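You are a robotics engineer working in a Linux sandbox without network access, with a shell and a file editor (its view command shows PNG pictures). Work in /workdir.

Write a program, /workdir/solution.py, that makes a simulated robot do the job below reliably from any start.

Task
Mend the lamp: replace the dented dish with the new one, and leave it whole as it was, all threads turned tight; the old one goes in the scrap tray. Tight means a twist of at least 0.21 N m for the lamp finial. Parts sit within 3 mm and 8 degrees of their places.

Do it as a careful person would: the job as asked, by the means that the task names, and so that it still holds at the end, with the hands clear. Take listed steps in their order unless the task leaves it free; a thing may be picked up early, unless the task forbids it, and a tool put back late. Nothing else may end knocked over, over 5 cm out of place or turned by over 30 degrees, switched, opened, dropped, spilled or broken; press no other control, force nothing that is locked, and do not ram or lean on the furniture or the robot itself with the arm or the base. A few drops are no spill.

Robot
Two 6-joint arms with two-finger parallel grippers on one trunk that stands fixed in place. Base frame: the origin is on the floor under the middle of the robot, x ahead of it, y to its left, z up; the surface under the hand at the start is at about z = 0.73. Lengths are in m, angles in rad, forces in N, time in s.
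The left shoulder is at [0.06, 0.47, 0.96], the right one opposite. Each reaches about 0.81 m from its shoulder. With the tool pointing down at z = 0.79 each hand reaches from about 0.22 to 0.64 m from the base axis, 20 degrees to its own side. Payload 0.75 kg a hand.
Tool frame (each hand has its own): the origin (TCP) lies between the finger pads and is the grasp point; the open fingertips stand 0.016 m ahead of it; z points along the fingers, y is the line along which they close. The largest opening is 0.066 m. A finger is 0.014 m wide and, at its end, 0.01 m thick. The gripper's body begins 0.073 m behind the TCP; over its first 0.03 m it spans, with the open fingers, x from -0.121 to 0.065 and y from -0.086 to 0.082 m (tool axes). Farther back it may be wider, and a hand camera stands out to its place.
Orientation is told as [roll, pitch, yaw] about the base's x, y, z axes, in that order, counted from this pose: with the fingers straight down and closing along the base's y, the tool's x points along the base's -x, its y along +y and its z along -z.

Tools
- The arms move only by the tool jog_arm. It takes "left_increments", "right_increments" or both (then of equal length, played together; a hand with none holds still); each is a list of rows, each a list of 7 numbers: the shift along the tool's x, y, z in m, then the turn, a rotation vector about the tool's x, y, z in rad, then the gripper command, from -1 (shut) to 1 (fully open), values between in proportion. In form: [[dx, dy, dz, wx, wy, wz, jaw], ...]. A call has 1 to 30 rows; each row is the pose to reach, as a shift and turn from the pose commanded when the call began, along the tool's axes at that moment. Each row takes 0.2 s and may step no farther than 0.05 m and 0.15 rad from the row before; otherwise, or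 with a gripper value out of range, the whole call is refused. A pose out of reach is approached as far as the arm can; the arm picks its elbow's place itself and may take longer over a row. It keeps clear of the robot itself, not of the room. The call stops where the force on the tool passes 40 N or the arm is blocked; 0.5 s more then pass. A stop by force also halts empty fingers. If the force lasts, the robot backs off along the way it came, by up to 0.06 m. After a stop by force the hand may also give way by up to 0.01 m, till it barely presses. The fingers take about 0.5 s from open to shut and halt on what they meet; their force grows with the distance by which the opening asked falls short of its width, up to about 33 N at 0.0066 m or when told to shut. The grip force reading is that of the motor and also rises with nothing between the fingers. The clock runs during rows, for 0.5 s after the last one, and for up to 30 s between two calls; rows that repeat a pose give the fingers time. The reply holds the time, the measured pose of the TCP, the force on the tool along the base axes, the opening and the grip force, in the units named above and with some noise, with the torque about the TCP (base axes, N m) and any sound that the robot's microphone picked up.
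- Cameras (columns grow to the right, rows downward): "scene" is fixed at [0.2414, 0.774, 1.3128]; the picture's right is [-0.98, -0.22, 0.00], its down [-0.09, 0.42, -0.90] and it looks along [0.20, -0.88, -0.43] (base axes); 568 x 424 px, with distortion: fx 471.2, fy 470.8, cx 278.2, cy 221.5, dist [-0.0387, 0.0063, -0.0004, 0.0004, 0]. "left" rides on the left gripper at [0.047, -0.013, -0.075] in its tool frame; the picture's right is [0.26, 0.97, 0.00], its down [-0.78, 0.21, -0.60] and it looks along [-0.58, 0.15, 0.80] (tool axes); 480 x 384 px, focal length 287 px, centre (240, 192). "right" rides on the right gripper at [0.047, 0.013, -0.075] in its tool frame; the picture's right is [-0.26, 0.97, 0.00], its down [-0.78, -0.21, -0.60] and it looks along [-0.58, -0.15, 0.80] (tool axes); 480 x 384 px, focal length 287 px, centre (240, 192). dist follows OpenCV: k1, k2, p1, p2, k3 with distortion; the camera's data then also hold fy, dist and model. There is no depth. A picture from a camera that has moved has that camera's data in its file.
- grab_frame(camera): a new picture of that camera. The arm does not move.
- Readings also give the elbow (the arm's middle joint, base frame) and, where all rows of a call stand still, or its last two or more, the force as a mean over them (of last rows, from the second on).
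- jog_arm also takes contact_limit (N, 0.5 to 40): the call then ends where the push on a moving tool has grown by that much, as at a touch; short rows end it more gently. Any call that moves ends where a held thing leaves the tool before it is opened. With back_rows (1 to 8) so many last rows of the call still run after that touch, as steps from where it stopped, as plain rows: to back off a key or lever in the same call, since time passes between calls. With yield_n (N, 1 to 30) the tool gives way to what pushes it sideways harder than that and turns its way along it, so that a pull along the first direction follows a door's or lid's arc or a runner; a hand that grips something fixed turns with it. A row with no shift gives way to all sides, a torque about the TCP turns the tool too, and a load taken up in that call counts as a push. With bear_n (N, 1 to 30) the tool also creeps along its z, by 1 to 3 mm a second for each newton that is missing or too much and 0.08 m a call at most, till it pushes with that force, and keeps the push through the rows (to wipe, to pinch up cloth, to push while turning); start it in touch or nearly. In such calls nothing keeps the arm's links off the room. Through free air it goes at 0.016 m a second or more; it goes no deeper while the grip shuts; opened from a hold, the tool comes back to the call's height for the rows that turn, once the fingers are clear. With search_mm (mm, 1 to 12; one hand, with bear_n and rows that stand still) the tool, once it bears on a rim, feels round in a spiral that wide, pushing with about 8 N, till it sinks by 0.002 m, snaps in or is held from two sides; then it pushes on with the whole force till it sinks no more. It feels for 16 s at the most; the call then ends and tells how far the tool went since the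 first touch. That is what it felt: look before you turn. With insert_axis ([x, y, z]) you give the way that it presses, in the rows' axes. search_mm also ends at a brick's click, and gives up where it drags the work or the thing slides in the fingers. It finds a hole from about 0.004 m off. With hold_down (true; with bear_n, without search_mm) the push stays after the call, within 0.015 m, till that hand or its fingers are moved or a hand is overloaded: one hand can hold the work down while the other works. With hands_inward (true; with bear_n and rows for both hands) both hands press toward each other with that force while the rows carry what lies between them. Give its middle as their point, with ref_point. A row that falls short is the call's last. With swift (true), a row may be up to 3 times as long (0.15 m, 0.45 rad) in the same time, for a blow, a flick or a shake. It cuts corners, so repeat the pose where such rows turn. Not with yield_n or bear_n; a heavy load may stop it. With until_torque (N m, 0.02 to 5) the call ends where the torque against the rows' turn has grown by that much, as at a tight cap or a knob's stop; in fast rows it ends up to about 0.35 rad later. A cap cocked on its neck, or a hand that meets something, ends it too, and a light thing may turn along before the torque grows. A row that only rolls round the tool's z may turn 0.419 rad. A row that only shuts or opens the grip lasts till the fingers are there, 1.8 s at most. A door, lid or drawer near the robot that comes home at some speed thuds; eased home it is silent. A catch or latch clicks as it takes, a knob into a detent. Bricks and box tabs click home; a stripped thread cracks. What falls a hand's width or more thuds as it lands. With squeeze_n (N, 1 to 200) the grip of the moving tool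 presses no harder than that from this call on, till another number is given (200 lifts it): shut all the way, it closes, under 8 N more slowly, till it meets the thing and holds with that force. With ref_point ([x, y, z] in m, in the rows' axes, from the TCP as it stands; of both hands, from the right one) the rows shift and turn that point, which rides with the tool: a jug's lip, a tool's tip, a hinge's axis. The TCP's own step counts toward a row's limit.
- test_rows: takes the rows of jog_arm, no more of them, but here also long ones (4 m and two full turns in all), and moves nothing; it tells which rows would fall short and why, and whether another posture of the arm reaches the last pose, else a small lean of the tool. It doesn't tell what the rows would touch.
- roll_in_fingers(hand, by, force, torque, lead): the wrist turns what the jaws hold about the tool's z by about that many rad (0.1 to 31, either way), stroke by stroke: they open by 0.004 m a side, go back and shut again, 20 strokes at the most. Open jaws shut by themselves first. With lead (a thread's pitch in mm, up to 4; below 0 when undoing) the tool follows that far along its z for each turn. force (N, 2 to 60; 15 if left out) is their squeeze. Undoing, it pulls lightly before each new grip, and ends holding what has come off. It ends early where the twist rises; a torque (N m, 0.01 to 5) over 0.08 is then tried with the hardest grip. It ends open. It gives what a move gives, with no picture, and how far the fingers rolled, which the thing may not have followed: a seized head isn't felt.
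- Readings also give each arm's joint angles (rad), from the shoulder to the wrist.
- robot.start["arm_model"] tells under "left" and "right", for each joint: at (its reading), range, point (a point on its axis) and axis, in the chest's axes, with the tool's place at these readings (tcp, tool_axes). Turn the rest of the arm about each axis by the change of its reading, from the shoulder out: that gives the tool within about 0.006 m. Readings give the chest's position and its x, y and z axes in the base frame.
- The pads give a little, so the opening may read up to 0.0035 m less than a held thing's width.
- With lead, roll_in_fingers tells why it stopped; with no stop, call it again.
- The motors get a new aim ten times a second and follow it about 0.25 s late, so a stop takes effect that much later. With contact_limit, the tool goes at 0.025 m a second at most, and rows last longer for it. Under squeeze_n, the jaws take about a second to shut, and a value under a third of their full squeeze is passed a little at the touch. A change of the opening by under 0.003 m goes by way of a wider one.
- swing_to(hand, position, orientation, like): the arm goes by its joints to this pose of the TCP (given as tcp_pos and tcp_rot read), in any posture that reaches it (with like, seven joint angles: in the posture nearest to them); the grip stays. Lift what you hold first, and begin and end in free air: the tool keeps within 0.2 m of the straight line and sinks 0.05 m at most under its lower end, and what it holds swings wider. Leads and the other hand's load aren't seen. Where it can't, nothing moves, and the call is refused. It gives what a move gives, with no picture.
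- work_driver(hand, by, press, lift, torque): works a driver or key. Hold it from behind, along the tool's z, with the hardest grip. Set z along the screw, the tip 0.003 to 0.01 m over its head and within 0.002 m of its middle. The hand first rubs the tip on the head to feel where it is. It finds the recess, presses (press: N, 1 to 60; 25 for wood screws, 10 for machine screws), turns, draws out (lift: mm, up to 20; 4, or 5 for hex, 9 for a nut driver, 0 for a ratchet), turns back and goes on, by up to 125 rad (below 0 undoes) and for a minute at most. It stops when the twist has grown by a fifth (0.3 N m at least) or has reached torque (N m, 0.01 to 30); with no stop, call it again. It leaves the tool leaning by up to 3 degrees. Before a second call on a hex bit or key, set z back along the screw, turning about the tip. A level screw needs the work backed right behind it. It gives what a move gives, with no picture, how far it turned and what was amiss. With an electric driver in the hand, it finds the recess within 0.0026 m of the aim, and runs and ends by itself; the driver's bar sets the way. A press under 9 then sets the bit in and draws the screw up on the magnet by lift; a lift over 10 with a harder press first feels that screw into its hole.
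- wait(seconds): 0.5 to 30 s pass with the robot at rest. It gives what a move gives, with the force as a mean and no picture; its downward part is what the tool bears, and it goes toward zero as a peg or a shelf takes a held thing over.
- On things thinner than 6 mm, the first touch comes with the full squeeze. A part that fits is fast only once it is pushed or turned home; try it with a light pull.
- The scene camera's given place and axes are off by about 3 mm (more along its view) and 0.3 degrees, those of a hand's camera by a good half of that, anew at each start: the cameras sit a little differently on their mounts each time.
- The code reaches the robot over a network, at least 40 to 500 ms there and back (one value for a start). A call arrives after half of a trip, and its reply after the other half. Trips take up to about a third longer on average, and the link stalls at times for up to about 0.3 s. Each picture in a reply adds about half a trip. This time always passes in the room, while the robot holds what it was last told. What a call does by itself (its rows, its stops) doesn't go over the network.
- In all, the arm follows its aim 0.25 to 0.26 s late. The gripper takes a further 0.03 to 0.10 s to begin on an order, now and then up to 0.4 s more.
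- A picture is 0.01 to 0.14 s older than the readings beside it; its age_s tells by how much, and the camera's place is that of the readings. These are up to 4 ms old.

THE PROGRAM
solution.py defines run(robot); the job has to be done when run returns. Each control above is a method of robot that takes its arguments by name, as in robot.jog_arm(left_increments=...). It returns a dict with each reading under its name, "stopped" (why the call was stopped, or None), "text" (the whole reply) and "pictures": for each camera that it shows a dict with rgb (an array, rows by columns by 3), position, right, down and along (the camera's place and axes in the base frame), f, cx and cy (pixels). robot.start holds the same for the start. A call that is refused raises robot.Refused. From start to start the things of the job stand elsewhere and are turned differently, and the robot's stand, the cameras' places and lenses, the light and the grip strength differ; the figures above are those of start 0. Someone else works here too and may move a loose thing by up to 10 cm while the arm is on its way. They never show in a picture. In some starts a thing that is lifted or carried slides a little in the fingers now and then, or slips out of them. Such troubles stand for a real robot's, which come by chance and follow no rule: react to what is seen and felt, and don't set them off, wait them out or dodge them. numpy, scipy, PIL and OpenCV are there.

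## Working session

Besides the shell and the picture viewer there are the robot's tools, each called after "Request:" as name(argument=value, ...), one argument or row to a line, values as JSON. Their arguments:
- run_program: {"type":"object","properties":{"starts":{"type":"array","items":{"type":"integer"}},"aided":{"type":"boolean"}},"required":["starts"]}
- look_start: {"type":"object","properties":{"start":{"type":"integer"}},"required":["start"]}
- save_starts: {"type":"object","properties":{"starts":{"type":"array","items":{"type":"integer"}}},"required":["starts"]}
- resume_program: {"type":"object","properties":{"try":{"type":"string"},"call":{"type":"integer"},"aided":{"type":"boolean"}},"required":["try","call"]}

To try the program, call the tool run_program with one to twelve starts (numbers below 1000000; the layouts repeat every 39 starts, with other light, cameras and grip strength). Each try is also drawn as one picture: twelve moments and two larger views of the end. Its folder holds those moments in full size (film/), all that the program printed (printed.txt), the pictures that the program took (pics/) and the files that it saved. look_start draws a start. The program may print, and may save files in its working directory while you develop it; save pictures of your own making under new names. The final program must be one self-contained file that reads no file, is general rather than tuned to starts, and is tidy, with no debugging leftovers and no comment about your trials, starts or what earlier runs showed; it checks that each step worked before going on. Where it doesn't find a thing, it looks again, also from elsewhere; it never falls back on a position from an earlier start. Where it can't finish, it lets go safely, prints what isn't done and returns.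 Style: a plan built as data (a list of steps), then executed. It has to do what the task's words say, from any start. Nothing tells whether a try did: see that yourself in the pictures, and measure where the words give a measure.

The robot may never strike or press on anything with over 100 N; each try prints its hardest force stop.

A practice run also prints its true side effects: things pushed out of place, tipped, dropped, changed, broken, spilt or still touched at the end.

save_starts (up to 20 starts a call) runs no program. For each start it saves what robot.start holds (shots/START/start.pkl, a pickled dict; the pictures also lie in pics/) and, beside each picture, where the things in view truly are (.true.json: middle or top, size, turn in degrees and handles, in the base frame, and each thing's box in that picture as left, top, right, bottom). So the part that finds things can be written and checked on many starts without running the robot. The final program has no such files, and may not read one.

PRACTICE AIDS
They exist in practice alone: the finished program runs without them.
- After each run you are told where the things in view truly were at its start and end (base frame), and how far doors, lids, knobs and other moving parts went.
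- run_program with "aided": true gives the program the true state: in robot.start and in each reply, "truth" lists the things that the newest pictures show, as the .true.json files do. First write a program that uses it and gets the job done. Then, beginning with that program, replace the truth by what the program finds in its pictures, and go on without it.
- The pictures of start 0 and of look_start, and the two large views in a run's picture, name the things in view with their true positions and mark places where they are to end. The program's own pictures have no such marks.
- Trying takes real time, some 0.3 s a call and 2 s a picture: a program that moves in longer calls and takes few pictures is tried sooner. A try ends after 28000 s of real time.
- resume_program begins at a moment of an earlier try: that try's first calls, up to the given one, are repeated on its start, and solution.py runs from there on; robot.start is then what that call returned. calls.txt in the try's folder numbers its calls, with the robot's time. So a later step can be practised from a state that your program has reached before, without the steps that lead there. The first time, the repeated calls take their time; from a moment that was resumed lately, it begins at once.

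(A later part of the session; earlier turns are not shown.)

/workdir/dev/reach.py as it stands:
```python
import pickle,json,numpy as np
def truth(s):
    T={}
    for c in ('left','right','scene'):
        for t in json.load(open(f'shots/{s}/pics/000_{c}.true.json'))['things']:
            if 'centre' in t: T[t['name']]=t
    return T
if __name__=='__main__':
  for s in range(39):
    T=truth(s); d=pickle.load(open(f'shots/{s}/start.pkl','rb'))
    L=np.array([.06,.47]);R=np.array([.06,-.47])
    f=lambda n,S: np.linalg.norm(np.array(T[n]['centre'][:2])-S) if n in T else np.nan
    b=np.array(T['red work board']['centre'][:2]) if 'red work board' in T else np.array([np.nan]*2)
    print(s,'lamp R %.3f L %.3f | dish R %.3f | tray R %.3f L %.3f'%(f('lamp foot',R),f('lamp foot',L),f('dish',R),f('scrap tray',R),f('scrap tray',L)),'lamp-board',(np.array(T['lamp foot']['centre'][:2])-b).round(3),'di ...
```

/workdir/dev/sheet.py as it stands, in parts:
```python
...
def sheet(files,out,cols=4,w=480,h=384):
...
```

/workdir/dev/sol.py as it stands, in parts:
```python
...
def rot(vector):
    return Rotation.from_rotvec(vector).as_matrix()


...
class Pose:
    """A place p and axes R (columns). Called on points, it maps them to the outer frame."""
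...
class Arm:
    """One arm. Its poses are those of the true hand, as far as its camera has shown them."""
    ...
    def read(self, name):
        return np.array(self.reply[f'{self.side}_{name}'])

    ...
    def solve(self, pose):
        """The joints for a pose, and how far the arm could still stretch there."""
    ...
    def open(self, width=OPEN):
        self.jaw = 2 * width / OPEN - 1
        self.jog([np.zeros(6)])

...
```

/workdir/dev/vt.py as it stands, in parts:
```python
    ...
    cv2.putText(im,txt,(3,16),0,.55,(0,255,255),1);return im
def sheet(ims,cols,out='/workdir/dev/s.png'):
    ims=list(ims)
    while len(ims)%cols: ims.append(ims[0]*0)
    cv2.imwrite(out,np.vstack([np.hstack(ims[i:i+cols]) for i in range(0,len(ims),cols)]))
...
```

```bash
cd /workdir; for s in 0 4 5; do echo == $s; cut -c1-170 runs/015_start$s/printed.txt | sed 's/foot+foot+longs+dented+short+collar+finial/LAMP/' | head -62; done
```

```text
== 0
  5     6   fit finger 0.80 224 d [ 0.5 -0.8 -0.8] [-0.  -0.  -0.1] 0.5s
  5     6   fit tray 0.66 105 d [ 1.7 14.8  3.3] [ 1.2 -1.5  0.6] 0.4s
  5     6   fit tray 0.41 84 d [-13.4  13.1 -17.2] [ 1.4  2.  -0.1] 0.4s
  5     6  seen l tray [520.7 146.2 741.5] err [  8.7 -13.8  -3.5] E [-1.2  1.5  0. ]
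  7    13   fit finger 0.74 223 d [ 1.1 -1.3 -0.7] [ 0.  -0.   0.2] 0.3s
  7    13   fit LAMP 0.55 310 d [-1.2  4.   3.5] [-2.2 -2.1 10.5] 0.8s
  7    13  seen r lamp [ 407.  -121.   743.3] err [ 4.   5.  -2.2] E [2.  2.3 0. ]
  7    13   fit tray 0.46 92 d [-37.9  16.4 -14.7] [1.4 4.9 1.6] 0.4s
  7    13   fit tray 0.42 63 d [-22.1   2.3   0.2] [0.2 1.8 1.5] 0.2s
  7    13   fit dented 0.78 86 d [-6.9  0.8  1.6] [ 0.3 -0.1 33.3] 0.2s
  7    13  seen r new dish [ 573.1 -156.6  746.5] err [3.1 5.4 1.5] E [ 1.7  2.3 -0. ]
  9    20   fit finger 0.82 224 d [-0.1  0.   0.1] [-0.   0.  -0.1] 0.4s
  9    20   fit LAMP 0.45 35 d [ 2.3 -2.8  0.8] [-0.1  0.2 48.1] 0.7s
  9    20   fit tray 0.72 119 d [ 2.7 12.7  3.4] [0.6 0.3 0.5] 0.3s
  9    20   fit tray 0.51 36 d [  4.7 -11.   10.9] [-1.4  0.2 61.8] 0.2s
  9    20   fit tray 0.48 36 d [-31.4 -75.7  30.9] [-4.7  4.6 65.7] 0.2s
  9    20  seen l tray [520.  147.9 749.6] err [  8.  -12.1   4.6] E [-1.8  1.2 -0. ]
  9    20   fit dented 0.59 51 d [-0.2 -1.7  7.4] [-0.6 -1.2 32.8] 0.2s
  9    20  seen l new dish [ 570.2 -175.2  746. ] err [  0.2 -13.2   1. ] E [-1.6  2.5  0. ]
 11    26   fit finger 0.77 222 d [-0.1 -0.   0.2] [0.  0.  0.1] 0.4s
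 11    26   fit LAMP 0.61 252 d [-47.8 -11.   -1.6] [-1.1  0.6  9.5] 1.1s
 11    26  seen r lamp [ 405.7 -122.4  744.7] err [ 2.7  3.6 -0.8] E [2.9 1.8 0. ]
 11    26   fit tray 0.71 56 d [-5.  11.3  5.4] [1.9 1.3 2.3] 0.2s
 11    26  seen r tray [519.9 152.8 743.6] err [ 7.9 -7.2 -1.4] E [1.  0.5 0. ]
 11    26   fit dented 0.82 93 d [-2.6  1.4  8.3] [-1.  -0.7 32.4] 0.2s
 11    26  seen r new dish [ 575.7 -162.9  749.7] err [ 5.7 -0.9  4.7] E [1.8 1.4 0. ]
 11    26 mount [ 48.  -12.4 -76.3]
 11    26 mount [ 47.9  14.2 -75.9]
 12    33 view left 0 0 0.065
 17    43 arrived [-2.  -2.2 -1.4] [0.8 0.9 4.6]
 18    43   fit LAMP 0.71 97 d [ -7.8 -14.3   4.7] [-1.8 -0.7  0.4] 1.0s
 18    43  seen l lamp [ 394.4 -127.7  749.2] err [-8.6 -1.7  3.7] E [0.2 3.2 0.1]
 18    43 view left 0 0.5 0.09
 23    52 arrived [ 0.9 -0.1 -0.9] [ 0.7 -0.5  4.1]
 24    52   fit LAMP 0.54 465 d [ 0.8 -2.3 -4. ] [ 0.3  0.4 -2.7] 0.6s
 24    52  seen l lamp [ 397.2 -131.5  745.7] err [-5.8 -5.5  0.2] E [-0.1  2.8  0.1]
 24    52 view left 0 0.9 0.09
 29    60 arrived [-3.3  0.5  0.6] [ 0.2 -0.9  1.8]
 30    60   fit LAMP 0.51 430 d [-6.5 -0.5  1.2] [ 0.7  0.4 -2. ] 0.8s
 30    60  seen l lamp [ 392.1 -134.8  747.8] err [-10.9  -8.8   2.3] E [-0.7  2.4  0. ]
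 30    60 view left 0.5 0.9 0.12
 33    67 arrived [-0.3  1.1 -3. ] [ 0.2 -0.1  0.6]
 34    67   fit LAMP 0.49 400 d [-2.7 -9.6  0.9] [-1.   0.4  2. ] 0.4s
 34    67  seen l lamp [ 391.3 -140.   748.3] err [-11.7 -14.    2.8] E [0.2 2.  0.1]
 34    67 view left 0 0.9 0.22
 39    75 arrived [-0.1  1.9  3. ] [0.9 1.6 0.2]
 40    75   fit LAMP 0.55 254 d [2.4 9.3 1.3] [ 0.6 -0.4 -2.1] 0.5s
 40    75  seen l lamp [ 391.4 -133.8  750.3] err [-11.6  -7.8   4.8] E [-0.3  2.4  0. ]
 42    79   fit tray 0.87 147 d [-24.7   6.5   0.4] [ 0.4 -0.8 -3.3] 0.3s
 42    79  seen l tray [493.7 158.6 744.4] err [-18.3  -1.4  -0.6] E [-0.7  3.2  0. ]
 43    85 view right 0 0 0.065
 47    93 arrived [  3.1  -0.4 -10. ] [-0.5  0.3  0.3]
 48    93   fit LAMP 0.55 437 d [18.3  3.5 -5.4] [-1.1 -0.8  4.8] 0.3s
 48    93  seen r lamp [ 405.3 -125.1  744.8] err [ 2.3  0.9 -0.7] E [2.8 2.3 0. ]
 48    93 view right 1.5 0 0.065
 53   104 arrived [ 0.6  1.8 -0.6] [0.2 0.9 0.1]
 54   104   fit LAMP 0.58 399 d [-0.1  0.   0.4] [-0.   0.3  1.5] 0.3s
 54   104  seen r lamp [ 406.9 -125.   745.2] err [ 3.9  1.  -0.3] E [2.9 1.9 0. ]
 54   104 view right -2.5 0 0.065
 60   121 arrived [1.8 0.2 0.9] [0.4 1.  0.1]
 61   121   fit LAMP 0.56 404 d [-1.3 -0.5  0.4] [-0.7  0.5 -0.3] 0.3s
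 61   121  seen r lamp [ 408.2 -122.3  745.5] err [5.2 3.7 0. ] E [3.5 1.4 0.1]
== 4
  6     7   fit finger 0.78 226 d [ 1.4  1.2 -3.6] [-0.1  0.1 -0. ] 0.7s
  6     7   fit LAMP 0.46 115 d [-5.4  0.9 -3.1] [-0.5  0.8 38. ] 0.7s
  6     7   fit tray 0.75 110 d [-3.1  8.6  8.2] [ 0.2 -0.5 88.5] 0.2s
  6     7   fit tray 0.44 70 d [-30.5 -18.4   2.8] [-1.5  2.  -1.1] 0.2s
  6     7   fit tray 0.55 46 d [-27.   -6.6   2.2] [ 1.5  3.1 88.7] 0.2s
  6     7  seen l tray [465.5 235.3 752. ] err [  3.5 -37.7   7. ] E [-0.4  0.2  0. ]
  8    12   fit finger 0.78 222 d [-0.8  0.9  1. ] [ 0.  -0.   0.1] 0.2s
  8    12   fit LAMP 0.65 141 d [-6.3  1.2  0.8] [ 0.2  0.5 51.2] 0.7s
  8    12   fit LAMP 0.48 138 d [-39.7 -43.  -14.5] [-2.2  5.  52.1] 0.7s
  8    12  seen r lamp [327.7 -48.4 746.6] err [-6.3  3.6  1.1] E [ 0.1 -0.5  0. ]
  8    12   fit tray 0.49 124 d [-30.2   2.7  -6.2] [-0.2  2.   1.3] 0.2s
  8    12   fit tray 0.52 48 d [-21.4   8.3   1.6] [0.9 2.2 1.4] 0.3s
  8    12   fit tray 0.62 62 d [ -4.6 -26.7  10.7] [-2.9  0.3  1.1] 0.2s
  8    12   fit dented 0.86 100 d [-5.4 -5.1  1.9] [-0.4  0.7 43.9] 0.2s
  8    12  seen r new dish [ 333.4 -280.6  746.4] err [4.4 8.4 1.4] E [ 0.7 -1.  -0. ]
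 10    18   fit finger 0.82 225 d [-0. -0.  0.] [-0.1  0.1 -0.1] 0.3s
 10    18   fit tray 0.76 119 d [-2.5  8.4  5.3] [ 1.3  0.8 -0.9] 0.2s
 10    18   fit tray 0.57 60 d [65.3 31.  33.6] [-3.6 -5.4 88.3] 0.2s
 10    18   fit tray 0.42 99 d [24.8 60.6  7.9] [ 1.  -2.9 90. ] 0.2s
 10    18  seen l tray [478.4 234.  750.5] err [ 16.4 -39.    5.5] E [-1.7 -0.6 -0. ]
 12    23   fit finger 0.83 222 d [-0.1 -0.   0.1] [0.1 0.  0.1] 0.3s
 12    23   fit tray 0.45 36 d [ -6.7 -11.5   2.9] [-1.3  0.7  3.2] 0.2s
 12    23   fit dented 0.89 38 d [ -2.6 -10.7   0.4] [-0.8  0.4 44. ] 0.3s
 12    23 mount [ 49.1 -13.5 -79.3]
 12    23 mount [ 46.5  11.3 -74.7]
 13    30 view left 0 0 0.065
 18    38 arrived [-0.6  0.6 -0.8] [ 1.4 -0.4 -3.1]
 19    38   fit LAMP 0.60 425 d [  9.8 -34.7   5.7] [-4.1 -2.3 -2.8] 0.5s
 19    38  seen l lamp [327.  -63.4 750.4] err [ -7.  -11.4   4.9] E [2.4 1.6 0. ]
 19    38 view left 0 0.5 0.09
 24    45 arrived [-0.4 -0.9 -5.8] [ 0.1 -0.2  0.8]
 25    45   fit LAMP 0.56 503 d [0.1 1.1 3.3] [-0.  -0.3 -0.3] 0.5s
 25    45  seen l lamp [325.8 -62.3 753.6] err [ -8.2 -10.3   8.1] E [ 2.4  1.9 -0. ]
 25    45 view left 0.5 0.9 0.12
 28    51 arrived [ 0.1 -0.7  1.6] [ 0.2 -0.5  0.2]
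 29    51   fit LAMP 0.55 305 d [-25.1   0.1  -9.9] [1.3 2.6 0.1] 0.6s
 29    51  seen l lamp [312.5 -68.1 747.5] err [-21.5 -16.1   2. ] E [ 1.1 -0.7  0. ]
 29    51 view left 0 0.9 0.22
 34    57 arrived [0.6 1.4 3.2] [-1.9 -0.2  2.9]
 35    57   fit LAMP 0.60 309 d [25.3  0.4 18.7] [-1.6 -3.  -0. ] 0.6s
 35    57  seen l lamp [321.8 -59.  756.9] err [-12.2  -7.   11.4] E [ 2.8  2.3 -0. ]
 37    61   fit tray 0.89 147 d [-31.9  36.5  -2.8] [ 1.  -0.9 -0.8] 0.3s
 37    61  seen l tray [444.9 268.7 747.5] err [-17.1  -4.3   2.5] E [ 1.8  3.2 -0. ]
 38    66 view right 0 0 0.065
 43    74 arrived [ 0.7  0.7 -9.9] [ 1.9 -0.3 -1. ]
 44    74   fit LAMP 0.60 398 d [ 12.8   9.2 -12.3] [ 0.8 -0.6  1.3] 0.3s
 44    74  seen r lamp [331.7 -53.6 744.3] err [-2.3 -1.6 -1.2] E [-0.1 -0.5  0. ]
 44    74 view right 1.5 0 0.065
 49    83 arrived [-0.3 -1.1  1.4] [0.1 2.5 1.4]
 50    83   fit LAMP 0.57 401 d [ 0.1  0.  -0.2] [-0.2  0.4  1.3] 0.4s
 50    83  seen r lamp [333.8 -52.8 744.1] err [-0.2 -0.8 -1.4] E [ 0.1 -0.9  0. ]
 50    83 view right -2.5 0 0.065
 54    97 arrived [ 5.2 -1.7 -0.2] [ 0.1  0.5 -0.2]
 55    97   fit LAMP 0.57 408 d [-1.3  0.9  0.6] [-0.1  0.1 -0.7] 0.5s
 55    97  seen r lamp [332.8 -51.3 744.7] err [-1.2  0.7 -0.8] E [ 0.2 -0.9 -0. ]
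 55    97 view right 0 0.5 0.09
 61   110 arrived [ 0.6  0.9 -1.2] [ 0.7 -0.1  3.3]
 62   110   fit LAMP 0.59 477 d [ 4.8 -3.5 -1.4] [-0.4 -1.1 -0.7] 0.5s
 62   110  seen r lamp [332.8 -52.7 743.1] err [-1.2 -0.7 -2.4] E [ 0.6  0.1 -0. ]
 62   110 view right 0.5 0.9 0.12
 67   118 arrived [ 0.9  1.2 -2.9] [ 0.5  0.7 -1.3]
 68   118   fit LAMP 0.60 422 d [5.6 2.1 4.5] [ 0.5 -0.9  0.6] 0.4s
== 5
  5     6   fit finger 0.78 226 d [ 0.2  0.6 -1.5] [-0.1  0.  -0.1] 0.8s
  5     6   fit LAMP 0.59 80 d [-0.1 -7.5  5.8] [-0.7  0.3 -0.8] 1.4s
  5     6  seen l lamp [ 337.  -132.1  747.3] err [ 5.  12.9  1.8] E [ 0.7 -0.3  0. ]
  5     6   fit tray 0.72 93 d [ 9.4 14.4 -7.5] [1.4 0.  2.4] 0.2s
  5     6  seen l tray [409.7  88.7 739.5] err [ 3.7  3.7 -5.5] E [-0.7 -0.3  0. ]
  7    13   fit finger 0.77 227 d [ 2.2  0.3 -3.3] [0.  0.  0.1] 0.4s
  7    13   fit LAMP 0.63 286 d [9.7 1.5 0.3] [-1.4 -1.  -3. ] 1.0s
  7    13   fit LAMP 0.46 282 d [-50.2  -3.9 -11. ] [-1.4  1.  25.3] 0.6s
  7    13  seen r lamp [ 332.6 -143.1  744.4] err [ 0.6  1.9 -1.1] E [1.4 0.9 0. ]
  7    13   fit tray 0.69 62 d [17.9 -3.6  6.2] [ 0.6 -0.8  2.4] 0.2s
  7    13  seen r tray [397.4  76.9 746.6] err [-8.6 -8.1  1.6] E [ 0.8  1.7 -0. ]
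  7    13   fit dented 0.78 83 d [-1.1 -3.4  0.4] [-0.7  0.6 19.1] 0.3s
  7    13  seen r new dish [ 432.5 -337.4  744.5] err [ 1.5  6.6 -0.5] E [1.6 1.2 0. ]
  9    19   fit finger 0.83 225 d [-0.1 -0.   0.2] [-0.1  0.1 -0. ] 0.4s
  9    19   fit tray 0.87 54 d [-13.2  16.   -6.2] [1.5 1.5 2.8] 0.2s
  9    19   fit tray 0.44 96 d [-46.2  32.3 -31.7] [2.5 6.  2.9] 0.2s
  9    19  seen l tray [418.2  75.  742.7] err [ 12.2 -10.   -2.3] E [-2.2 -1.8 -0. ]
 11    25   fit finger 0.84 227 d [-0.  -0.   0.1] [0.1 0.  0.1] 0.3s
 11    25   fit LAMP 0.48 36 d [-36.6  -1.5  -2. ] [ 0.5  3.8 -2.3] 0.8s
 11    25   fit tray 0.92 36 d [-15.3   9.    1.8] [ 0.4 -0.  91.7] 0.3s
 11    25   fit tray 0.50 87 d [ 31.4 -58.5  -9.8] [-3.4 -0.6  9.8] 0.2s
 11    25   fit dented 0.81 97 d [-1.4  2.7 -0.1] [ 0.1  0.2 19.7] 0.2s
 11    25   fit dented 0.52 19 d [-5.   2.4  0. ] [0.2 0.5 0.3] 0.2s
 11    25  seen r new dish [ 429.9 -342.6  745.2] err [-1.1  1.4  0.2] E [1.5 1.  0. ]
 11    25 mount [ 47.9 -13.3 -77. ]
 11    25 mount [ 49.7  12.  -78.6]
 12    32 view left 0 0 0.065
 17    42 arrived [-1.4  0.8 -2.3] [ 1.3 -1.3 -5.4]
 18    42   fit LAMP 0.56 140 d [  4.7 -10.7   1.2] [-2.8 -1.2 -0.1] 0.7s
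 18    42  seen l lamp [ 331.9 -140.6  745.5] err [-0.1  4.4  0. ] E [ 0.6 -0.7 -0. ]
 18    42 view left 0 0.5 0.09
 23    50 arrived [-0.7  0.8  3.7] [-1.1  1.   0.8]
 24    50   fit LAMP 0.48 486 d [ 1.   2.3 -2.6] [0.9 0.2 0.2] 0.5s
 24    50  seen l lamp [ 333.9 -142.4  743.7] err [ 1.9  2.6 -1.8] E [-0.3 -0.9 -0. ]
 24    50 view left 0 0.9 0.09
 29    58 arrived [ 0.5 -0.3  2.6] [1.  1.1 0.6]
 30    58   fit LAMP 0.45 449 d [-2.   0.8 -0.3] [ 0.1  0.8 -1.4] 0.7s
 30    58 view left 0.5 0.9 0.12
 35    65 arrived [-0.9 -1.3  1.1] [-0.9 -1.9  0.4]
 36    65   fit LAMP 0.41 412 d [ 0.6 -0.7  0.2] [-0.4  0.4  0.2] 0.4s
 36    65 view left 0 0.9 0.22
 41    72 arrived [0.  1.1 3.5] [-0.8  1.  -1.1]
 42    72   fit LAMP 0.55 268 d [-0.3  0.7  0.1] [-0.2  0.5 -1.7] 0.4s
 42    72  seen l lamp [ 336.2 -140.4  743.7] err [ 4.2  4.6 -1.8] E [-0.1 -1.4 -0. ]
 44    76   fit tray 0.87 145 d [-11.2  12.5   1.6] [-0.8 -1.6 -0.6] 0.3s
 44    76  seen l tray [403.9  88.9 744.9] err [-2.1  3.9 -0.1] E [ 0.7  0.2 -0. ]
 45    81 view right 0 0 0.065
 50    89 arrived [-1.2  0.9 -6.1] [0.3 1.6 1.7]
 51    89   fit LAMP 0.60 376 d [-1.  -6.4 -0.7] [ 0.2 -0.3  1.3] 0.4s
 51    89  seen r lamp [ 333.9 -147.9  743. ] err [ 1.9 -2.9 -2.5] E [ 1.3  1.3 -0. ]
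 51    89 view right 1.5 0 0.065
 56    99 arrived [-1.2  0.8  1.5] [-0.8 -0.4 -0.3]
 57    99   fit LAMP 0.55 410 d [-0.3  2.3  2.2] [ 0.3  0.4 -0.7] 0.5s
 57    99  seen r lamp [ 335.4 -147.   745.2] err [ 3.4 -2.  -0.3] E [ 1.   0.9 -0. ]
 57    99 view right -2.5 0 0.065
 63   116 arrived [ 0.5 -0.4  3.6] [-0.3 -0.4 -1.7]
 64   116   fit LAMP 0.57 401 d [-2.3 -0.7 -1.1] [-0.3  0.2  0.9] 0.4s
 64   116  seen r lamp [ 334.2 -146.2  744. ] err [ 2.2 -1.2 -1.5] E [1.3 0.7 0. ]
 64   116 view right 0 0.5 0.09
 70   130 arrived [ 2.8  2.  -3.1] [-0.   0.4 -3.4]
 71   130   fit LAMP 0.56 496 d [-0.6 -3.8 -2.3] [-0.7 -0.3  0.3] 0.8s
 71   130  seen r lamp [ 332.2 -146.9  741.9] err [ 0.2 -1.9 -3.6] E [2. 1. 0.]
```

```bash
cd /workdir; cat > dev/lag.py <<'E'
import sys,pickle; sys.path.insert(0,'dev')
import numpy as np, sol
from sol import *
np.set_printoptions(precision=1,suppress=True,linewidth=200)
class R: pass
def load(run,s):
    r=R(); r.start=pickle.load(open(f'shots/{s%39}/start.pkl','rb')); LOG,FITS=pickle.load(open(f'runs/{run}_start{s}/log.pkl','rb')); return r,LOG,FITS
def series(run,s,side):
    r,LOG,_=load(run,s); a=Arm(r,side); cmd=a.tool; out=[]; q0=a.q
    for n,k,kw,rep in LOG:
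        if k=='jog_arm' and side+'_increments' in kw:
            rows=np.array(kw[side+'_increments']); c0=cmd
            qs=[a.solve(c0)[0]]+[a.solve(c0@Pose(w[:3],rot(w[3:6])))[0] for w in rows]
            cmd=c0@Pose(rows[-1,:3],rot(rows[-1,3:6])); a.reply=rep
            out.append((n,len(rows),qs[-1],qs[-1]-qs[0],qs[-1]-qs[-2],a.q,a.q-q0,a.read('wrist_force'))); q0=a.q
    return out
if __name__=='__main__':
  for side in('left','right'):
    for n,m,qc,dq,dl,q,dm,f in series(sys.argv[1],int(sys.argv[2]),side):
        print(side[0],n,m,'q',q[1:3].round(2),'cmd',(dq*1000).round().clip(-99,99),'moved',(dm*1000).round().clip(-99,99),'lag',((qc-q)*1000).round())
E
python dev/lag.py 015 5
```

```text
l 1 3 q [0.8 0.4] cmd [ -0.  54. -50.   0. -10.  -0.] moved [  0.  39. -39.  -1. -12.  -1.] lag [ -0.  15. -12.   1.   2.   1.]
l 3 6 q [1.3 0.8] cmd [ 99.  99.  99. -99.  99.  99.] moved [ 99.  99.  99. -99.  99.  95.] lag [ 3. 11. 10.  1.  3. 10.]
l 4 1 q [1.3 0.9] cmd [  3. -31.  12.  13. -20.   6.] moved [  4.  -5.  24.   9. -23.  13.] lag [  2. -15.  -2.   6.   6.   3.]
l 8 4 q [1.1 0.6] cmd [ 99. -99. -99.  99. -59.  99.] moved [ 99. -99. -99.  99. -49.  99.] lag [-1. -8. -5. 14. -4.  6.]
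l 13 18 q [0.6 0.4] cmd [-99. -99. -99. -99. -99.  99.] moved [-99. -99. -99. -99. -99.  99.] lag [  1.   4.  20.  -5. -16.   5.]
l 14 1 q [0.6 0.4] cmd [  6.  33.  18.  -4. -23. -10.] moved [  5.  -0.   5.  -5. -14.  -3.] lag [  3.  37.  32.  -3. -25.  -1.]
l 15 1 q [0.6 0.4] cmd [-7.  5.  0. 12. 11.  9.] moved [ -1.  18.  30.   8. -15.   5.] lag [-3. 24.  3.  1.  1.  3.]
l 16 1 q [0.6 0.4] cmd [ -1. -42. -44. -16.  17. -12.] moved [ -1. -13. -39. -13.  22.  -6.] lag [-4. -5. -2. -3. -3. -3.]
l 17 1 q [0.6 0.4] cmd [ -1.  -0.  20.  16. -15.  10.] moved [  0.  -3.  23.   6. -23.   8.] lag [-5. -2. -5.  8.  5. -1.]
l 19 10 q [0.7 0.7] cmd [ 0. 99. 99. -3.  8. -2.] moved [-3. 99. 99. 10. 12. -7.] lag [-1. 20. -3. -4.  2.  4.]
l 20 1 q [0.7 0.7] cmd [  8. -35. -13. -22.  -2.   5.] moved [  5.  -4.  -6. -22.   4.   4.] lag [  2. -11. -11.  -4.  -4.   6.]
l 21 1 q [0.7 0.7] cmd [-1. -3. 16. 20. -6.  2.] moved [ 2. -5.  1. 16. -6.  9.] lag [-0. -8.  5. -0. -4. -1.]
l 22 1 q [0.7 0.7] cmd [ -6.  30.   3. -16.   1. -15.] moved [ -5.   1.   7.  -8.  -3. -17.] lag [-1. 21.  1. -7. -0.  1.]
l 23 1 q [0.7 0.7] cmd [  6.   1. -16.  12.  14.  18.] moved [ 2.  6.  0.  2.  7. 15.] lag [  3.  16. -16.   3.   7.   5.]
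l 25 8 q [1.  1.4] cmd [  2.  99.  99. -38. -99.  29.] moved [  5.  99.  99. -46. -99.  50.] lag [  0. -13.  -1.  12.   0. -16.]
l 26 1 q [1.  1.4] cmd [ -7.  -3.  -1.  30.  16. -30.] moved [ -5.  -6.   1.  45.  19. -49.] lag [ -1. -11.  -2.  -3.  -3.   4.]
l 27 1 q [1.  1.4] cmd [  7.  31. -13. -35. -24.  35.] moved [  1.   0.  -4. -21. -24.  21.] lag [  5.  20. -11. -17.  -3.  18.]
l 28 1 q [1.  1.4] cmd [ 1.  2. 14. -1. 21.  4.] moved [ 3.  2.  3. -9. 13. 11.] lag [ 3. 20.  0. -9.  5. 11.]
l 29 1 q [1.  1.4] cmd [ -6.   1.  -1.  17. -12. -14.] moved [ 0.  3.  2. 10. -4. -5.] lag [-3. 18. -3. -2. -4.  2.]
l 31 9 q [0.9 1.2] cmd [-99. -80. -99.  99.  99. -99.] moved [-99. -54. -99.  99.  99. -99.] lag [ -0.  -8. -10.   3.   3.   3.]
l 32 1 q [0.9 1.2] cmd [  6.  29.  17.   2. -11.  11.] moved [ 2.  1.  6. 14. -6.  5.] lag [ 4. 20.  2. -8. -3.  9.]
l 33 1 q [0.9 1.2] cmd [ -0.   1.  -1. -21.  15. -10.] moved [ -0.   2.   2. -19.  11.  -8.] lag [  4.  19.  -1. -11.   1.   7.]
l 34 1 q [0.9 1.2] cmd [ -0. -29. -15.  17. -17.  14.] moved [ 0. -1. -5. 15. -3.  6.] lag [  3.  -9. -11.  -9. -13.  15.]
l 35 1 q [0.9 1.2] cmd [ -1.  -0.  14. -18.  -4.   0.] moved [  1.   0.   3. -13. -17.   8.] lag [  2. -10.   1. -13.   1.   7.]
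l 37 8 q [1.4 1.6] cmd [ 99.  99.  99. -99. -99.  99.] moved [ 99.  99.  99. -99. -99.  99.] lag [-1. 12.  4.  0. -2. -5.]
l 38 1 q [1.4 1.6] cmd [ -0. -35.   1.  -4.  -2.   6.] moved [  1. -11.   3.  -3.  -1.   1.] lag [ -2. -13.   1.  -1.  -4.   0.]
l 39 1 q [1.4 1.6] cmd [ -1.  31. -14.  -0.  -2.   5.] moved [-0. 13. -2. -5. -3. 12.] lag [ -2.   5. -11.   4.  -3.  -7.]
l 40 1 q [1.4 1.6] cmd [ -0. -38.  -1.  14.  11. -14.] moved [ -1. -13.   2.  20.  -1. -23.] lag [ -1. -20. -14.  -1.   9.   2.]
l 41 1 q [1.4 1.6] cmd [  1.  31.  -3. -25.   2.  24.] moved [  2.   3.  -3. -24.  11.  25.] lag [ -2.   8. -14.  -2.  -0.   1.]
l 43 11 q [0.6 0.9] cmd [ 99. -99. -99.  35.  99. -34.] moved [ 99. -99. -99.  24.  99. -27.] lag [ 0. -8. -4.  9.  0. -6.]
l 45 20 q [1.9 1.6] cmd [ 99.  99.  99.  10.  99. -99.] moved [ 99.  99.  99.  -2.  99. -99.] lag [-26.   5.  -6.  20.  13. -27.]
r 2 3 q [1.3 1.1] cmd [  0. -25. -99.  -0.  99.  -0.] moved [  0. -16. -99.   0.  99.   1.] lag [ -0.  -9. -11.  -0.   8.  -1.]
r 6 9 q [1.3 0.9] cmd [ 99. -22. -99.  99.  99.  99.] moved [ 99. -23. -99.  99.  99.  99.] lag [ -5.  -8. -14.  18.   8.  -0.]
r 10 4 q [1.1 0.7] cmd [-95. -99. -99. -99. -95. -99.] moved [-94. -99. -99. -99. -85. -99.] lag [ -6. -12. -19.   4.  -1.  -6.]
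r 12 10 q [1.8 1.6] cmd [-99.  99.  99.  99. -99. -99.] moved [-99.  99.  99.  99. -99. -99.] lag [ 6.  9. 12.  1. -2.  4.]
r 46 14 q [1.1 1.2] cmd [ 99. -99. -99.   6. -99. -99.] moved [ 99. -99. -99.  -2. -99. -99.] lag [ -1.  -3.  17.   9. -13.  -1.]
r 47 1 q [1.1 1.2] cmd [  0.  43.   1. -18.  -5. -10.] moved [  0.  17.   8. -16.  -9.  -6.] lag [-1. 22.  9.  7. -8. -4.]
r 48 1 q [1.1 1.2] cmd [  0. -31. -20.  18.  15.  12.] moved [-0. -3. -4. 13.  5.  6.] lag [-1. -5. -7. 12.  1.  2.]
r 49 1 q [1.1 1.2] cmd [  0.   0.  -4. -15.  -0. -10.] moved [  0.  -1.  -2. -11.  -1.  -2.] lag [-0. -4. -9.  7.  2. -6.]
r 50 1 q [1.1 1.1] cmd [-0. 30. -1. 16.  0.  0.] moved [  0.  -0. -10.   9.   3.   0.] lag [-1. 27.  0. 14. -1. -5.]
r 52 22 q [1.2 1.2] cmd [ -7.  31.  65.  -4. -34. -99.] moved [ -6.  40.  60.   1. -33. -99.] lag [-2. 18.  5.  9. -1.  0.]
r 53 1 q [1.1 1.2] cmd [ -5. -36. -19. -15.  19. -10.] moved [ -0.  -9.   0. -14.   9.  -0.] lag [ -7. -10. -14.   7.   9. -10.]
r 54 1 q [1.1 1.2] cmd [-1.  1. -7. 18.  1. -2.] moved [  1.  -5. -14.   9.  12.   1.] lag [ -8.  -4.  -7.  16.  -1. -13.]
r 55 1 q [1.2 1.2] cmd [ -2.  34.  19. -11. -21.  -3.] moved [ -5.   8.   6.   0. -21. -12.] lag [-5. 22.  6.  5. -2. -4.]
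r 56 1 q [1.1 1.2] cmd [  8. -30.   0.  -1.  19.  17.] moved [ 7. -3.  1. -6. 13. 16.] lag [-4. -5.  6. 10.  4. -3.]
r 58 30 q [1.1 0.9] cmd [ -8. -26. -99.   8.  99.  99.] moved [ -6. -32. -99.  11.  99.  99.] lag [-5.  1.  1.  7. -3.  1.]
r 59 19 q [1.2 1.2] cmd [ -0.  53.  99.   1. -99.  99.] moved [ -1.  36.  99.  -3. -99.  99.] lag [-4. 17.  9. 11. -8. -4.]
r 60 1 q [1.1 1.2] cmd [  0. -37. -13.  14.  14. -12.] moved [ -0. -12.   4.  17.   5. -10.] lag [-4. -8. -8.  8.  1. -6.]
r 61 1 q [1.1 1.2] cmd [ -1.  31.  -4. -23.  -1.  14.] moved [ -0.   2.  -7. -22.   2.   8.] lag [-4. 21. -6.  8. -2. -1.]
r 62 1 q [1.1 1.2] cmd [ -0.   1.  14.  20. -12. -11.] moved [ -0.   2.  -0.  14. -11.  -3.] lag [ -4.  20.   9.  13.  -3. -10.]
r 63 1 q [1.1 1.2] cmd [  0. -29.   3. -14.  18.  -0.] moved [ 0. -5.  2. -4. 13. -2.] lag [-4. -4.  9.  3.  2. -8.]
r 65 30 q [1.6 1.6] cmd [ -1.  99.  99.   3. -99. -99.] moved [  2.  99.  99.  -9. -99. -99.] lag [ -7.  13.   7.  15.  -8. -13.]
r 66 4 q [1.6 1.9] cmd [  7. -81.  99.   2. -99.  17.] moved [ -4. -68.  99.   7. -99.   4.] lag [ 4.  0. 13.  9. -3. -1.]
r 67 1 q [1.6 1.9] cmd [ 4. 44.  7. -7. 15.  6.] moved [  8.  27.  10. -12.  13.  15.] lag [  0.  18.   9.  14.  -1. -10.]
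r 68 1 q [1.6 1.9] cmd [ -6. -39. -16.  15. -18. -17.] moved [ -1. -15.  -0.  13. -18. -19.] lag [-4. -6. -7. 17. -0. -8.]
r 69 1 q [1.6 1.9] cmd [ -2.  33.  -3. -18.  20.  18.] moved [ -2.  16.   1. -12.  13.  17.] lag [ -4.  11. -11.  11.   7.  -7.]
r 70 1 q [1.6 1.9] cmd [  1. -39.  -4.  14. -12. -15.] moved [ -2. -19.  -3.  13.  -5. -17.] lag [ -1.  -9. -12.  12.  -1.  -5.]
r 72 13 q [1.7 2.1] cmd [-99.  99.  99.  99.  64. -99.] moved [-99.  99.  99.  99.  55. -99.] lag [ 1. -6.  5.  6.  8.  8.]
r 73 1 q [1.7 2.1] cmd [-3. 29.  2. -0.  4. 13.] moved [-2. 12.  2.  5.  7. 15.] lag [-1. 11.  5.  1.  5.  6.]
r 74 1 q [1.7 2.1] cmd [ -1. -39.  -0. -15. -13. -18.] moved [ -0. -16.   2. -11.  -9. -11.] lag [ -2. -13.   3.  -3.   0.  -1.]
r 75 1 q [1.7 2.1] cmd [ -1.  32. -15.  17.  16.   0.] moved [-0. 14. -4.  3.  8.  2.] lag [-3.  6. -8. 11.  8. -3.]
r 76 1 q [1.7 2.1] cmd [ -0. -37.  13.   4. -12.  -1.] moved [ -3. -21.   1.  10.  -0. -12.] lag [  0. -10.   4.   5.  -3.   8.]
r 78 10 q [2.3 2.3] cmd [ 99.  99.  99. -99. -99.  99.] moved [ 99.  99.  99. -99. -99.  99.] lag [-13.   1.  -2.  23.   2. -21.]
r 79 1 q [2.3 2.3] cmd [ -7. -40.   0.  15.  13. -20.] moved [  4. -29.   3.  -9.   2.  10.] lag [-25. -10.  -5.  48.  12. -51.]
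r 80 1 q [2.3 2.3] cmd [-14.  44. -16.  24.  -0. -30.] moved [-15.  30.  -3.  27.   2. -40.] lag [-24.   4. -18.  44.  10. -41.]
r 81 1 q [2.3 2.3] cmd [ 11. -40.  -0. -21. -12.  25.] moved [ -7. -29.  -2.   7.  -9.  -8.] lag [ -5.  -7. -16.  16.   6.  -8.]
r 82 1 q [2.3 2.3] cmd [ 11.  44.  13. -15.  16.  22.] moved [ 22.  33.   0. -36.   6.  50.] lag [-16.   3.  -4.  37.  16. -37.]
r 84 14 q [1.1 1.7] cmd [-99. -99. -99.  20.  99. -19.] moved [-99. -99. -99.  52.  99. -50.] lag [ -4. -11.  -8.   6.   4.  -6.]
```

```bash
cd /workdir; cat > dev/lag2.py <<'E'
import sys; sys.path.insert(0,'dev')
from lag import *
import matplotlib; matplotlib.use('Agg'); import matplotlib.pyplot as plt
fig,ax=plt.subplots(2,3,figsize=(16,9)); ax=ax.ravel()
D=[]
for s in(0,4,5):
  for side in('left','right'):
    for n,m,qc,dq,dl,q,dm,f in series('015',s,side):
        D.append((s,side,m,q,qc-q,dm,dl))
for j in range(6):
    X=[];Y=[];C=[]
    for s,side,m,q,lag,dm,dl in D:
        if abs(dm[j])>.004 and np.sign(dm[j])==np.sign(dl[j]) and (j<3 or q[4]>.6):
            lev=[.3*np.cos(q[1])+.35*np.cos(q[1]-q[2]),.3*np.cos(q[1])+.35*np.cos(q[1]-q[2]),.35*np.cos(q[1]-q[2]),q[4],q[4],q[4]][j]
            X.append(lev);Y.append(lag[j]*1000);C.append(np.sign(dm[j])*(1 if m==1 else .4))
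    ax[j].scatter(X,Y,c=C,cmap='coolwarm');ax[j].set_title(str(j));ax[j].grid()
plt.savefig('dev/s.png',dpi=70)
E
python dev/lag2.py 2>&1 | tail -3
```

```text
    import matplotlib; matplotlib.use('Agg'); import matplotlib.pyplot as plt
    ^^^^^^^^^^^^^^^^^
ModuleNotFoundError: No module named 'matplotlib'
```

```bash
cd /workdir; cat > dev/plot.py <<'E'
import numpy as np,cv2
def panel(X,Y,C=None,title='',w=480,h=360):
    X,Y=np.array(X,float),np.array(Y,float);im=np.full((h,w,3),255,'u1')
    x0,x1,y0,y1=X.min(),X.max()+1e-9,Y.min(),Y.max()+1e-9
    fx=lambda x:int(40+(x-x0)/(x1-x0)*(w-50));fy=lambda y:int(h-25-(y-y0)/(y1-y0)*(h-45))
    for t in np.linspace(x0,x1,6): cv2.line(im,(fx(t),0),(fx(t),h),(225,)*3);cv2.putText(im,'%.2f'%t,(fx(t)-20,h-5),0,.4,(0,0,0))
    for t in np.linspace(y0,y1,7): cv2.line(im,(0,fy(t)),(w,fy(t)),(225,)*3);cv2.putText(im,'%.2f'%t,(0,fy(t)),0,.4,(0,0,0))
    for i,(x,y) in enumerate(zip(X,Y)): cv2.circle(im,(fx(x),fy(y)),3,C[i] if C else (0,0,0),-1)
    cv2.putText(im,title,(w//2,14),0,.5,(0,0,0));return im
def show(ps,cols=3):
    while len(ps)%cols: ps.append(ps[0]*0+255)
    cv2.imwrite('/workdir/dev/s.png',np.vstack([np.hstack(ps[i:i+cols]) for i in range(0,len(ps),cols)]))
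E
cat > dev/lag2.py <<'E'
import sys; sys.path.insert(0,'dev')
from lag import *
from plot import *
D=[];ps=[]
for s in(0,4,5):
  for side in('left','right'):
    for n,m,qc,dq,dl,q,dm,f in series('015',s,side):
        D.append((s,side,m,q,qc-q,dm,dl))
for j in range(6):
    X=[];Y=[];C=[]
    for s,side,m,q,lag,dm,dl in D:
        if abs(dm[j])>.004 and np.sign(dm[j])==np.sign(dl[j]) and (j<3 or q[4]>.6):
            lev=[.3*np.cos(q[1])+.35*np.cos(q[1]-q[2]),.3*np.cos(q[1])+.35*np.cos(q[1]-q[2]),.35*np.cos(q[1]-q[2]),q[4],q[4],q[4]][j]
            X.append(lev);Y.append(lag[j]*1000);k=0 if m==1 else 170;C.append((k,k,255) if dm[j]>0 else (255,k,k))
    ps.append(panel(X,Y,C,str(j)))
show(ps)
E
python dev/lag2.py 2>&1 | tail -3
```

```text
(no output)
```

View /workdir/dev/s.png

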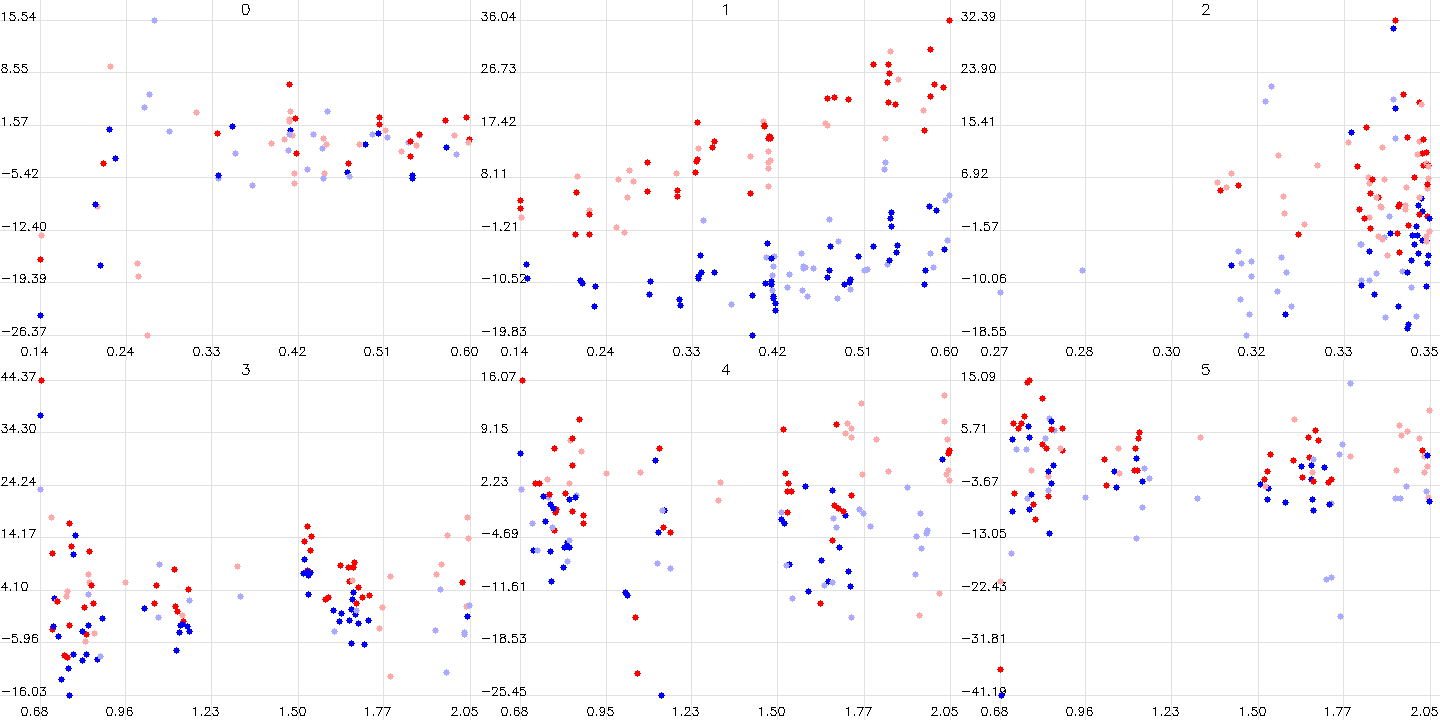

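```bash
cd /workdir; ls runs/015_start0/fits runs/015_start0/pics | head -70; cat dev/sheet.py; cat dev/rim.py | head -60
```

```text
runs/015_start0/fits:
005_001_finger.jpg
005_005_tray.jpg
005_006_tray.jpg
005_007_tray.jpg
007_011_finger.jpg
007_013_foot+foot+longs+dented+short+collar+finial.jpg
007_015_tray.jpg
007_017_tray.jpg
007_018_dented.jpg
009_021_finger.jpg
009_022_foot+foot+longs+dented+short+collar+finial.jpg
009_025_tray.jpg
009_026_tray.jpg
009_027_tray.jpg
009_028_dented.jpg
011_031_finger.jpg
011_033_foot+foot+longs+dented+short+collar+finial.jpg
011_035_tray.jpg
011_036_tray.jpg
011_038_dented.jpg
018_041_foot+foot+longs+dented+short+collar+finial.jpg
024_042_foot+foot+longs+dented+short+collar+finial.jpg
030_043_foot+foot+longs+dented+short+collar+finial.jpg
034_044_foot+foot+longs+dented+short+collar+finial.jpg
040_045_foot+foot+longs+dented+short+collar+finial.jpg
042_046_tray.jpg
048_047_foot+foot+longs+dented+short+collar+finial.jpg
054_048_foot+foot+longs+dented+short+collar+finial.jpg
061_049_foot+foot+longs+dented+short+collar+finial.jpg
068_050_foot+foot+longs+dented+short+collar+finial.jpg
074_051_foot+foot+longs+dented+short+collar+finial.jpg
080_052_foot+foot+longs+dented+short+collar+finial.jpg

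runs/015_start0/pics:
000_left.json
000_left.png
000_right.json
000_right.png
000_scene.json
000_scene.png
006_left.json
006_left.png
009_right.json
009_right.png
012_left.json
012_left.png
015_right.json
015_right.png
024_left.json
024_left.png
031_left.json
031_left.png
038_left.json
038_left.png
043_left.json
043_left.png
050_left.json
050_left.png
053_left.json
053_left.png
061_right.json
061_right.png
068_right.json
068_right.png
077_right.json
077_right.png
085_right.json
085_right.png
092_right.json
import sys,glob,cv2,numpy as np,os
def sheet(files,out,cols=4,w=480,h=384):
    ims=[]
    for f in files:
        im=cv2.imread(f) if isinstance(f,str) else f
        im=cv2.resize(im,(w,h),interpolation=cv2.INTER_AREA if im.shape[1]>w else cv2.INTER_CUBIC)
        if isinstance(f,str): cv2.putText(im,os.path.basename(f)[:-4],(3,14),0,0.5,(0,255,255),1)
        ims.append(im)
    while len(ims)%cols: ims.append(ims[0]*0)
    cv2.imwrite(out,np.vstack([np.hstack(ims[i:i+cols]) for i in range(0,len(ims),cols)]))
if __name__=='__main__':
    fs=[f for f in sys.argv[2:] if '/000_' not in f]
    sheet(fs,'/workdir/dev/s.png',int(sys.argv[1]))
from vt import *
from reach import truth
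B=SHAPES['dish'][1]
B.table=np.array([0,57,26, 2.5,56.5,26, 5,53.5,25, 8,50,24, 12,47.5,23, 18,46.3,22.5, 26,46,22, 36,46,22]).reshape(-1,3)*[np.pi/180,MM,MM]
m=model_of('dish');D=Pose([.57,-.162,.745],rot([0,0,np.radians(-94)]))
data=[]
for f,w in(('005_start0/pics/013_right',.066),('005_start0/pics/015_right',.066),('005_start0/pics/021_right',.066),('005_start0/pics/023_right',.066),('009_start0/pics/090_right',.028),('009_start0/pics/104_right',.066),('009_start0/pics/112_right',.042),('009_start0/pics/133_right',.03),('009_start0/pics/145_right',.066),('009_start0/pics/136_right',.03)):
    P=loadpic('runs/'+f+'.png',w);C=covariance(D,P.tool.p,.004,.001,.1,.05)
    pose,sc,n=search(P,m,D,C);data.append([P,pose,D,C]);print(f,sc,n,np.degrees(rotvec(pose.R@D.R.T)))
for it in range(12):
    H=np.eye(16)*1/.003**2;g=np.zeros(16)
    for d in data:
        P,pose,D,C=d;pose,sc,n=refine(P,m,pose,D,C,(4,3,2));d[1]=pose
        F=P.outline(m,pose);pts,sl,off,sure,sh=match(P,F,pose,4 if it<6 else 2)
        rimp=F[:,9]==1;ang=np.arctan2(F[:,1],F[:,0]);o=np.abs((ang+np.pi/5)%(2*np.pi/5)-np.pi/5)
        W=np.array([np.interp(o,B.table[:,0],np.eye(8)[k]) for k in range(8)]).T*rimp[:,None]
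        sl0=sl@pose.R;Js=np.c_[W*(sl0[:,0]*np.cos(ang)+sl0[:,1]*np.sin(ang))[:,None],W*sl0[:,2:]]
        Jp=np.c_[sl,np.cross(pts-pose.p,sl)];w=sh*sure/(1+off**2)
        Hp=np.linalg.inv(Jp.T*w@Jp+np.linalg.inv(C));X=Js.T*w@Jp
        H+=Js.T*w@Js-X@Hp@X.T;g+=Js.T@(w*off)-X@Hp@(Jp.T@(w*off))
    st=np.linalg.solve(H,g);B.table[:,1]+=st[:8];B.table[:,2]+=st[8:]
print((B.table*[180/np.pi,1000,1000]).round(1).ravel().tolist())
for P,pose,D,C in data: print(refine(P,m,pose,D,C)[1:],(pose.p-D.p)*1000,np.degrees(rotvec(pose.R@D.R.T)))
sheet([draw(d[0],[(m,d[1])]) for d in (data[0],data[1],data[3],data[7])],2)
```

```bash
cd /workdir; python - <<'E'
import sys; sys.path.insert(0,'dev')
from sheet import *
fs=sum([glob.glob(f'runs/015_start0/fits/{n}_*foot*') for n in('024','030','048','068')],[])
sheet(fs,'dev/s.png',2,960,768)
E
```

```text
(no output)
```

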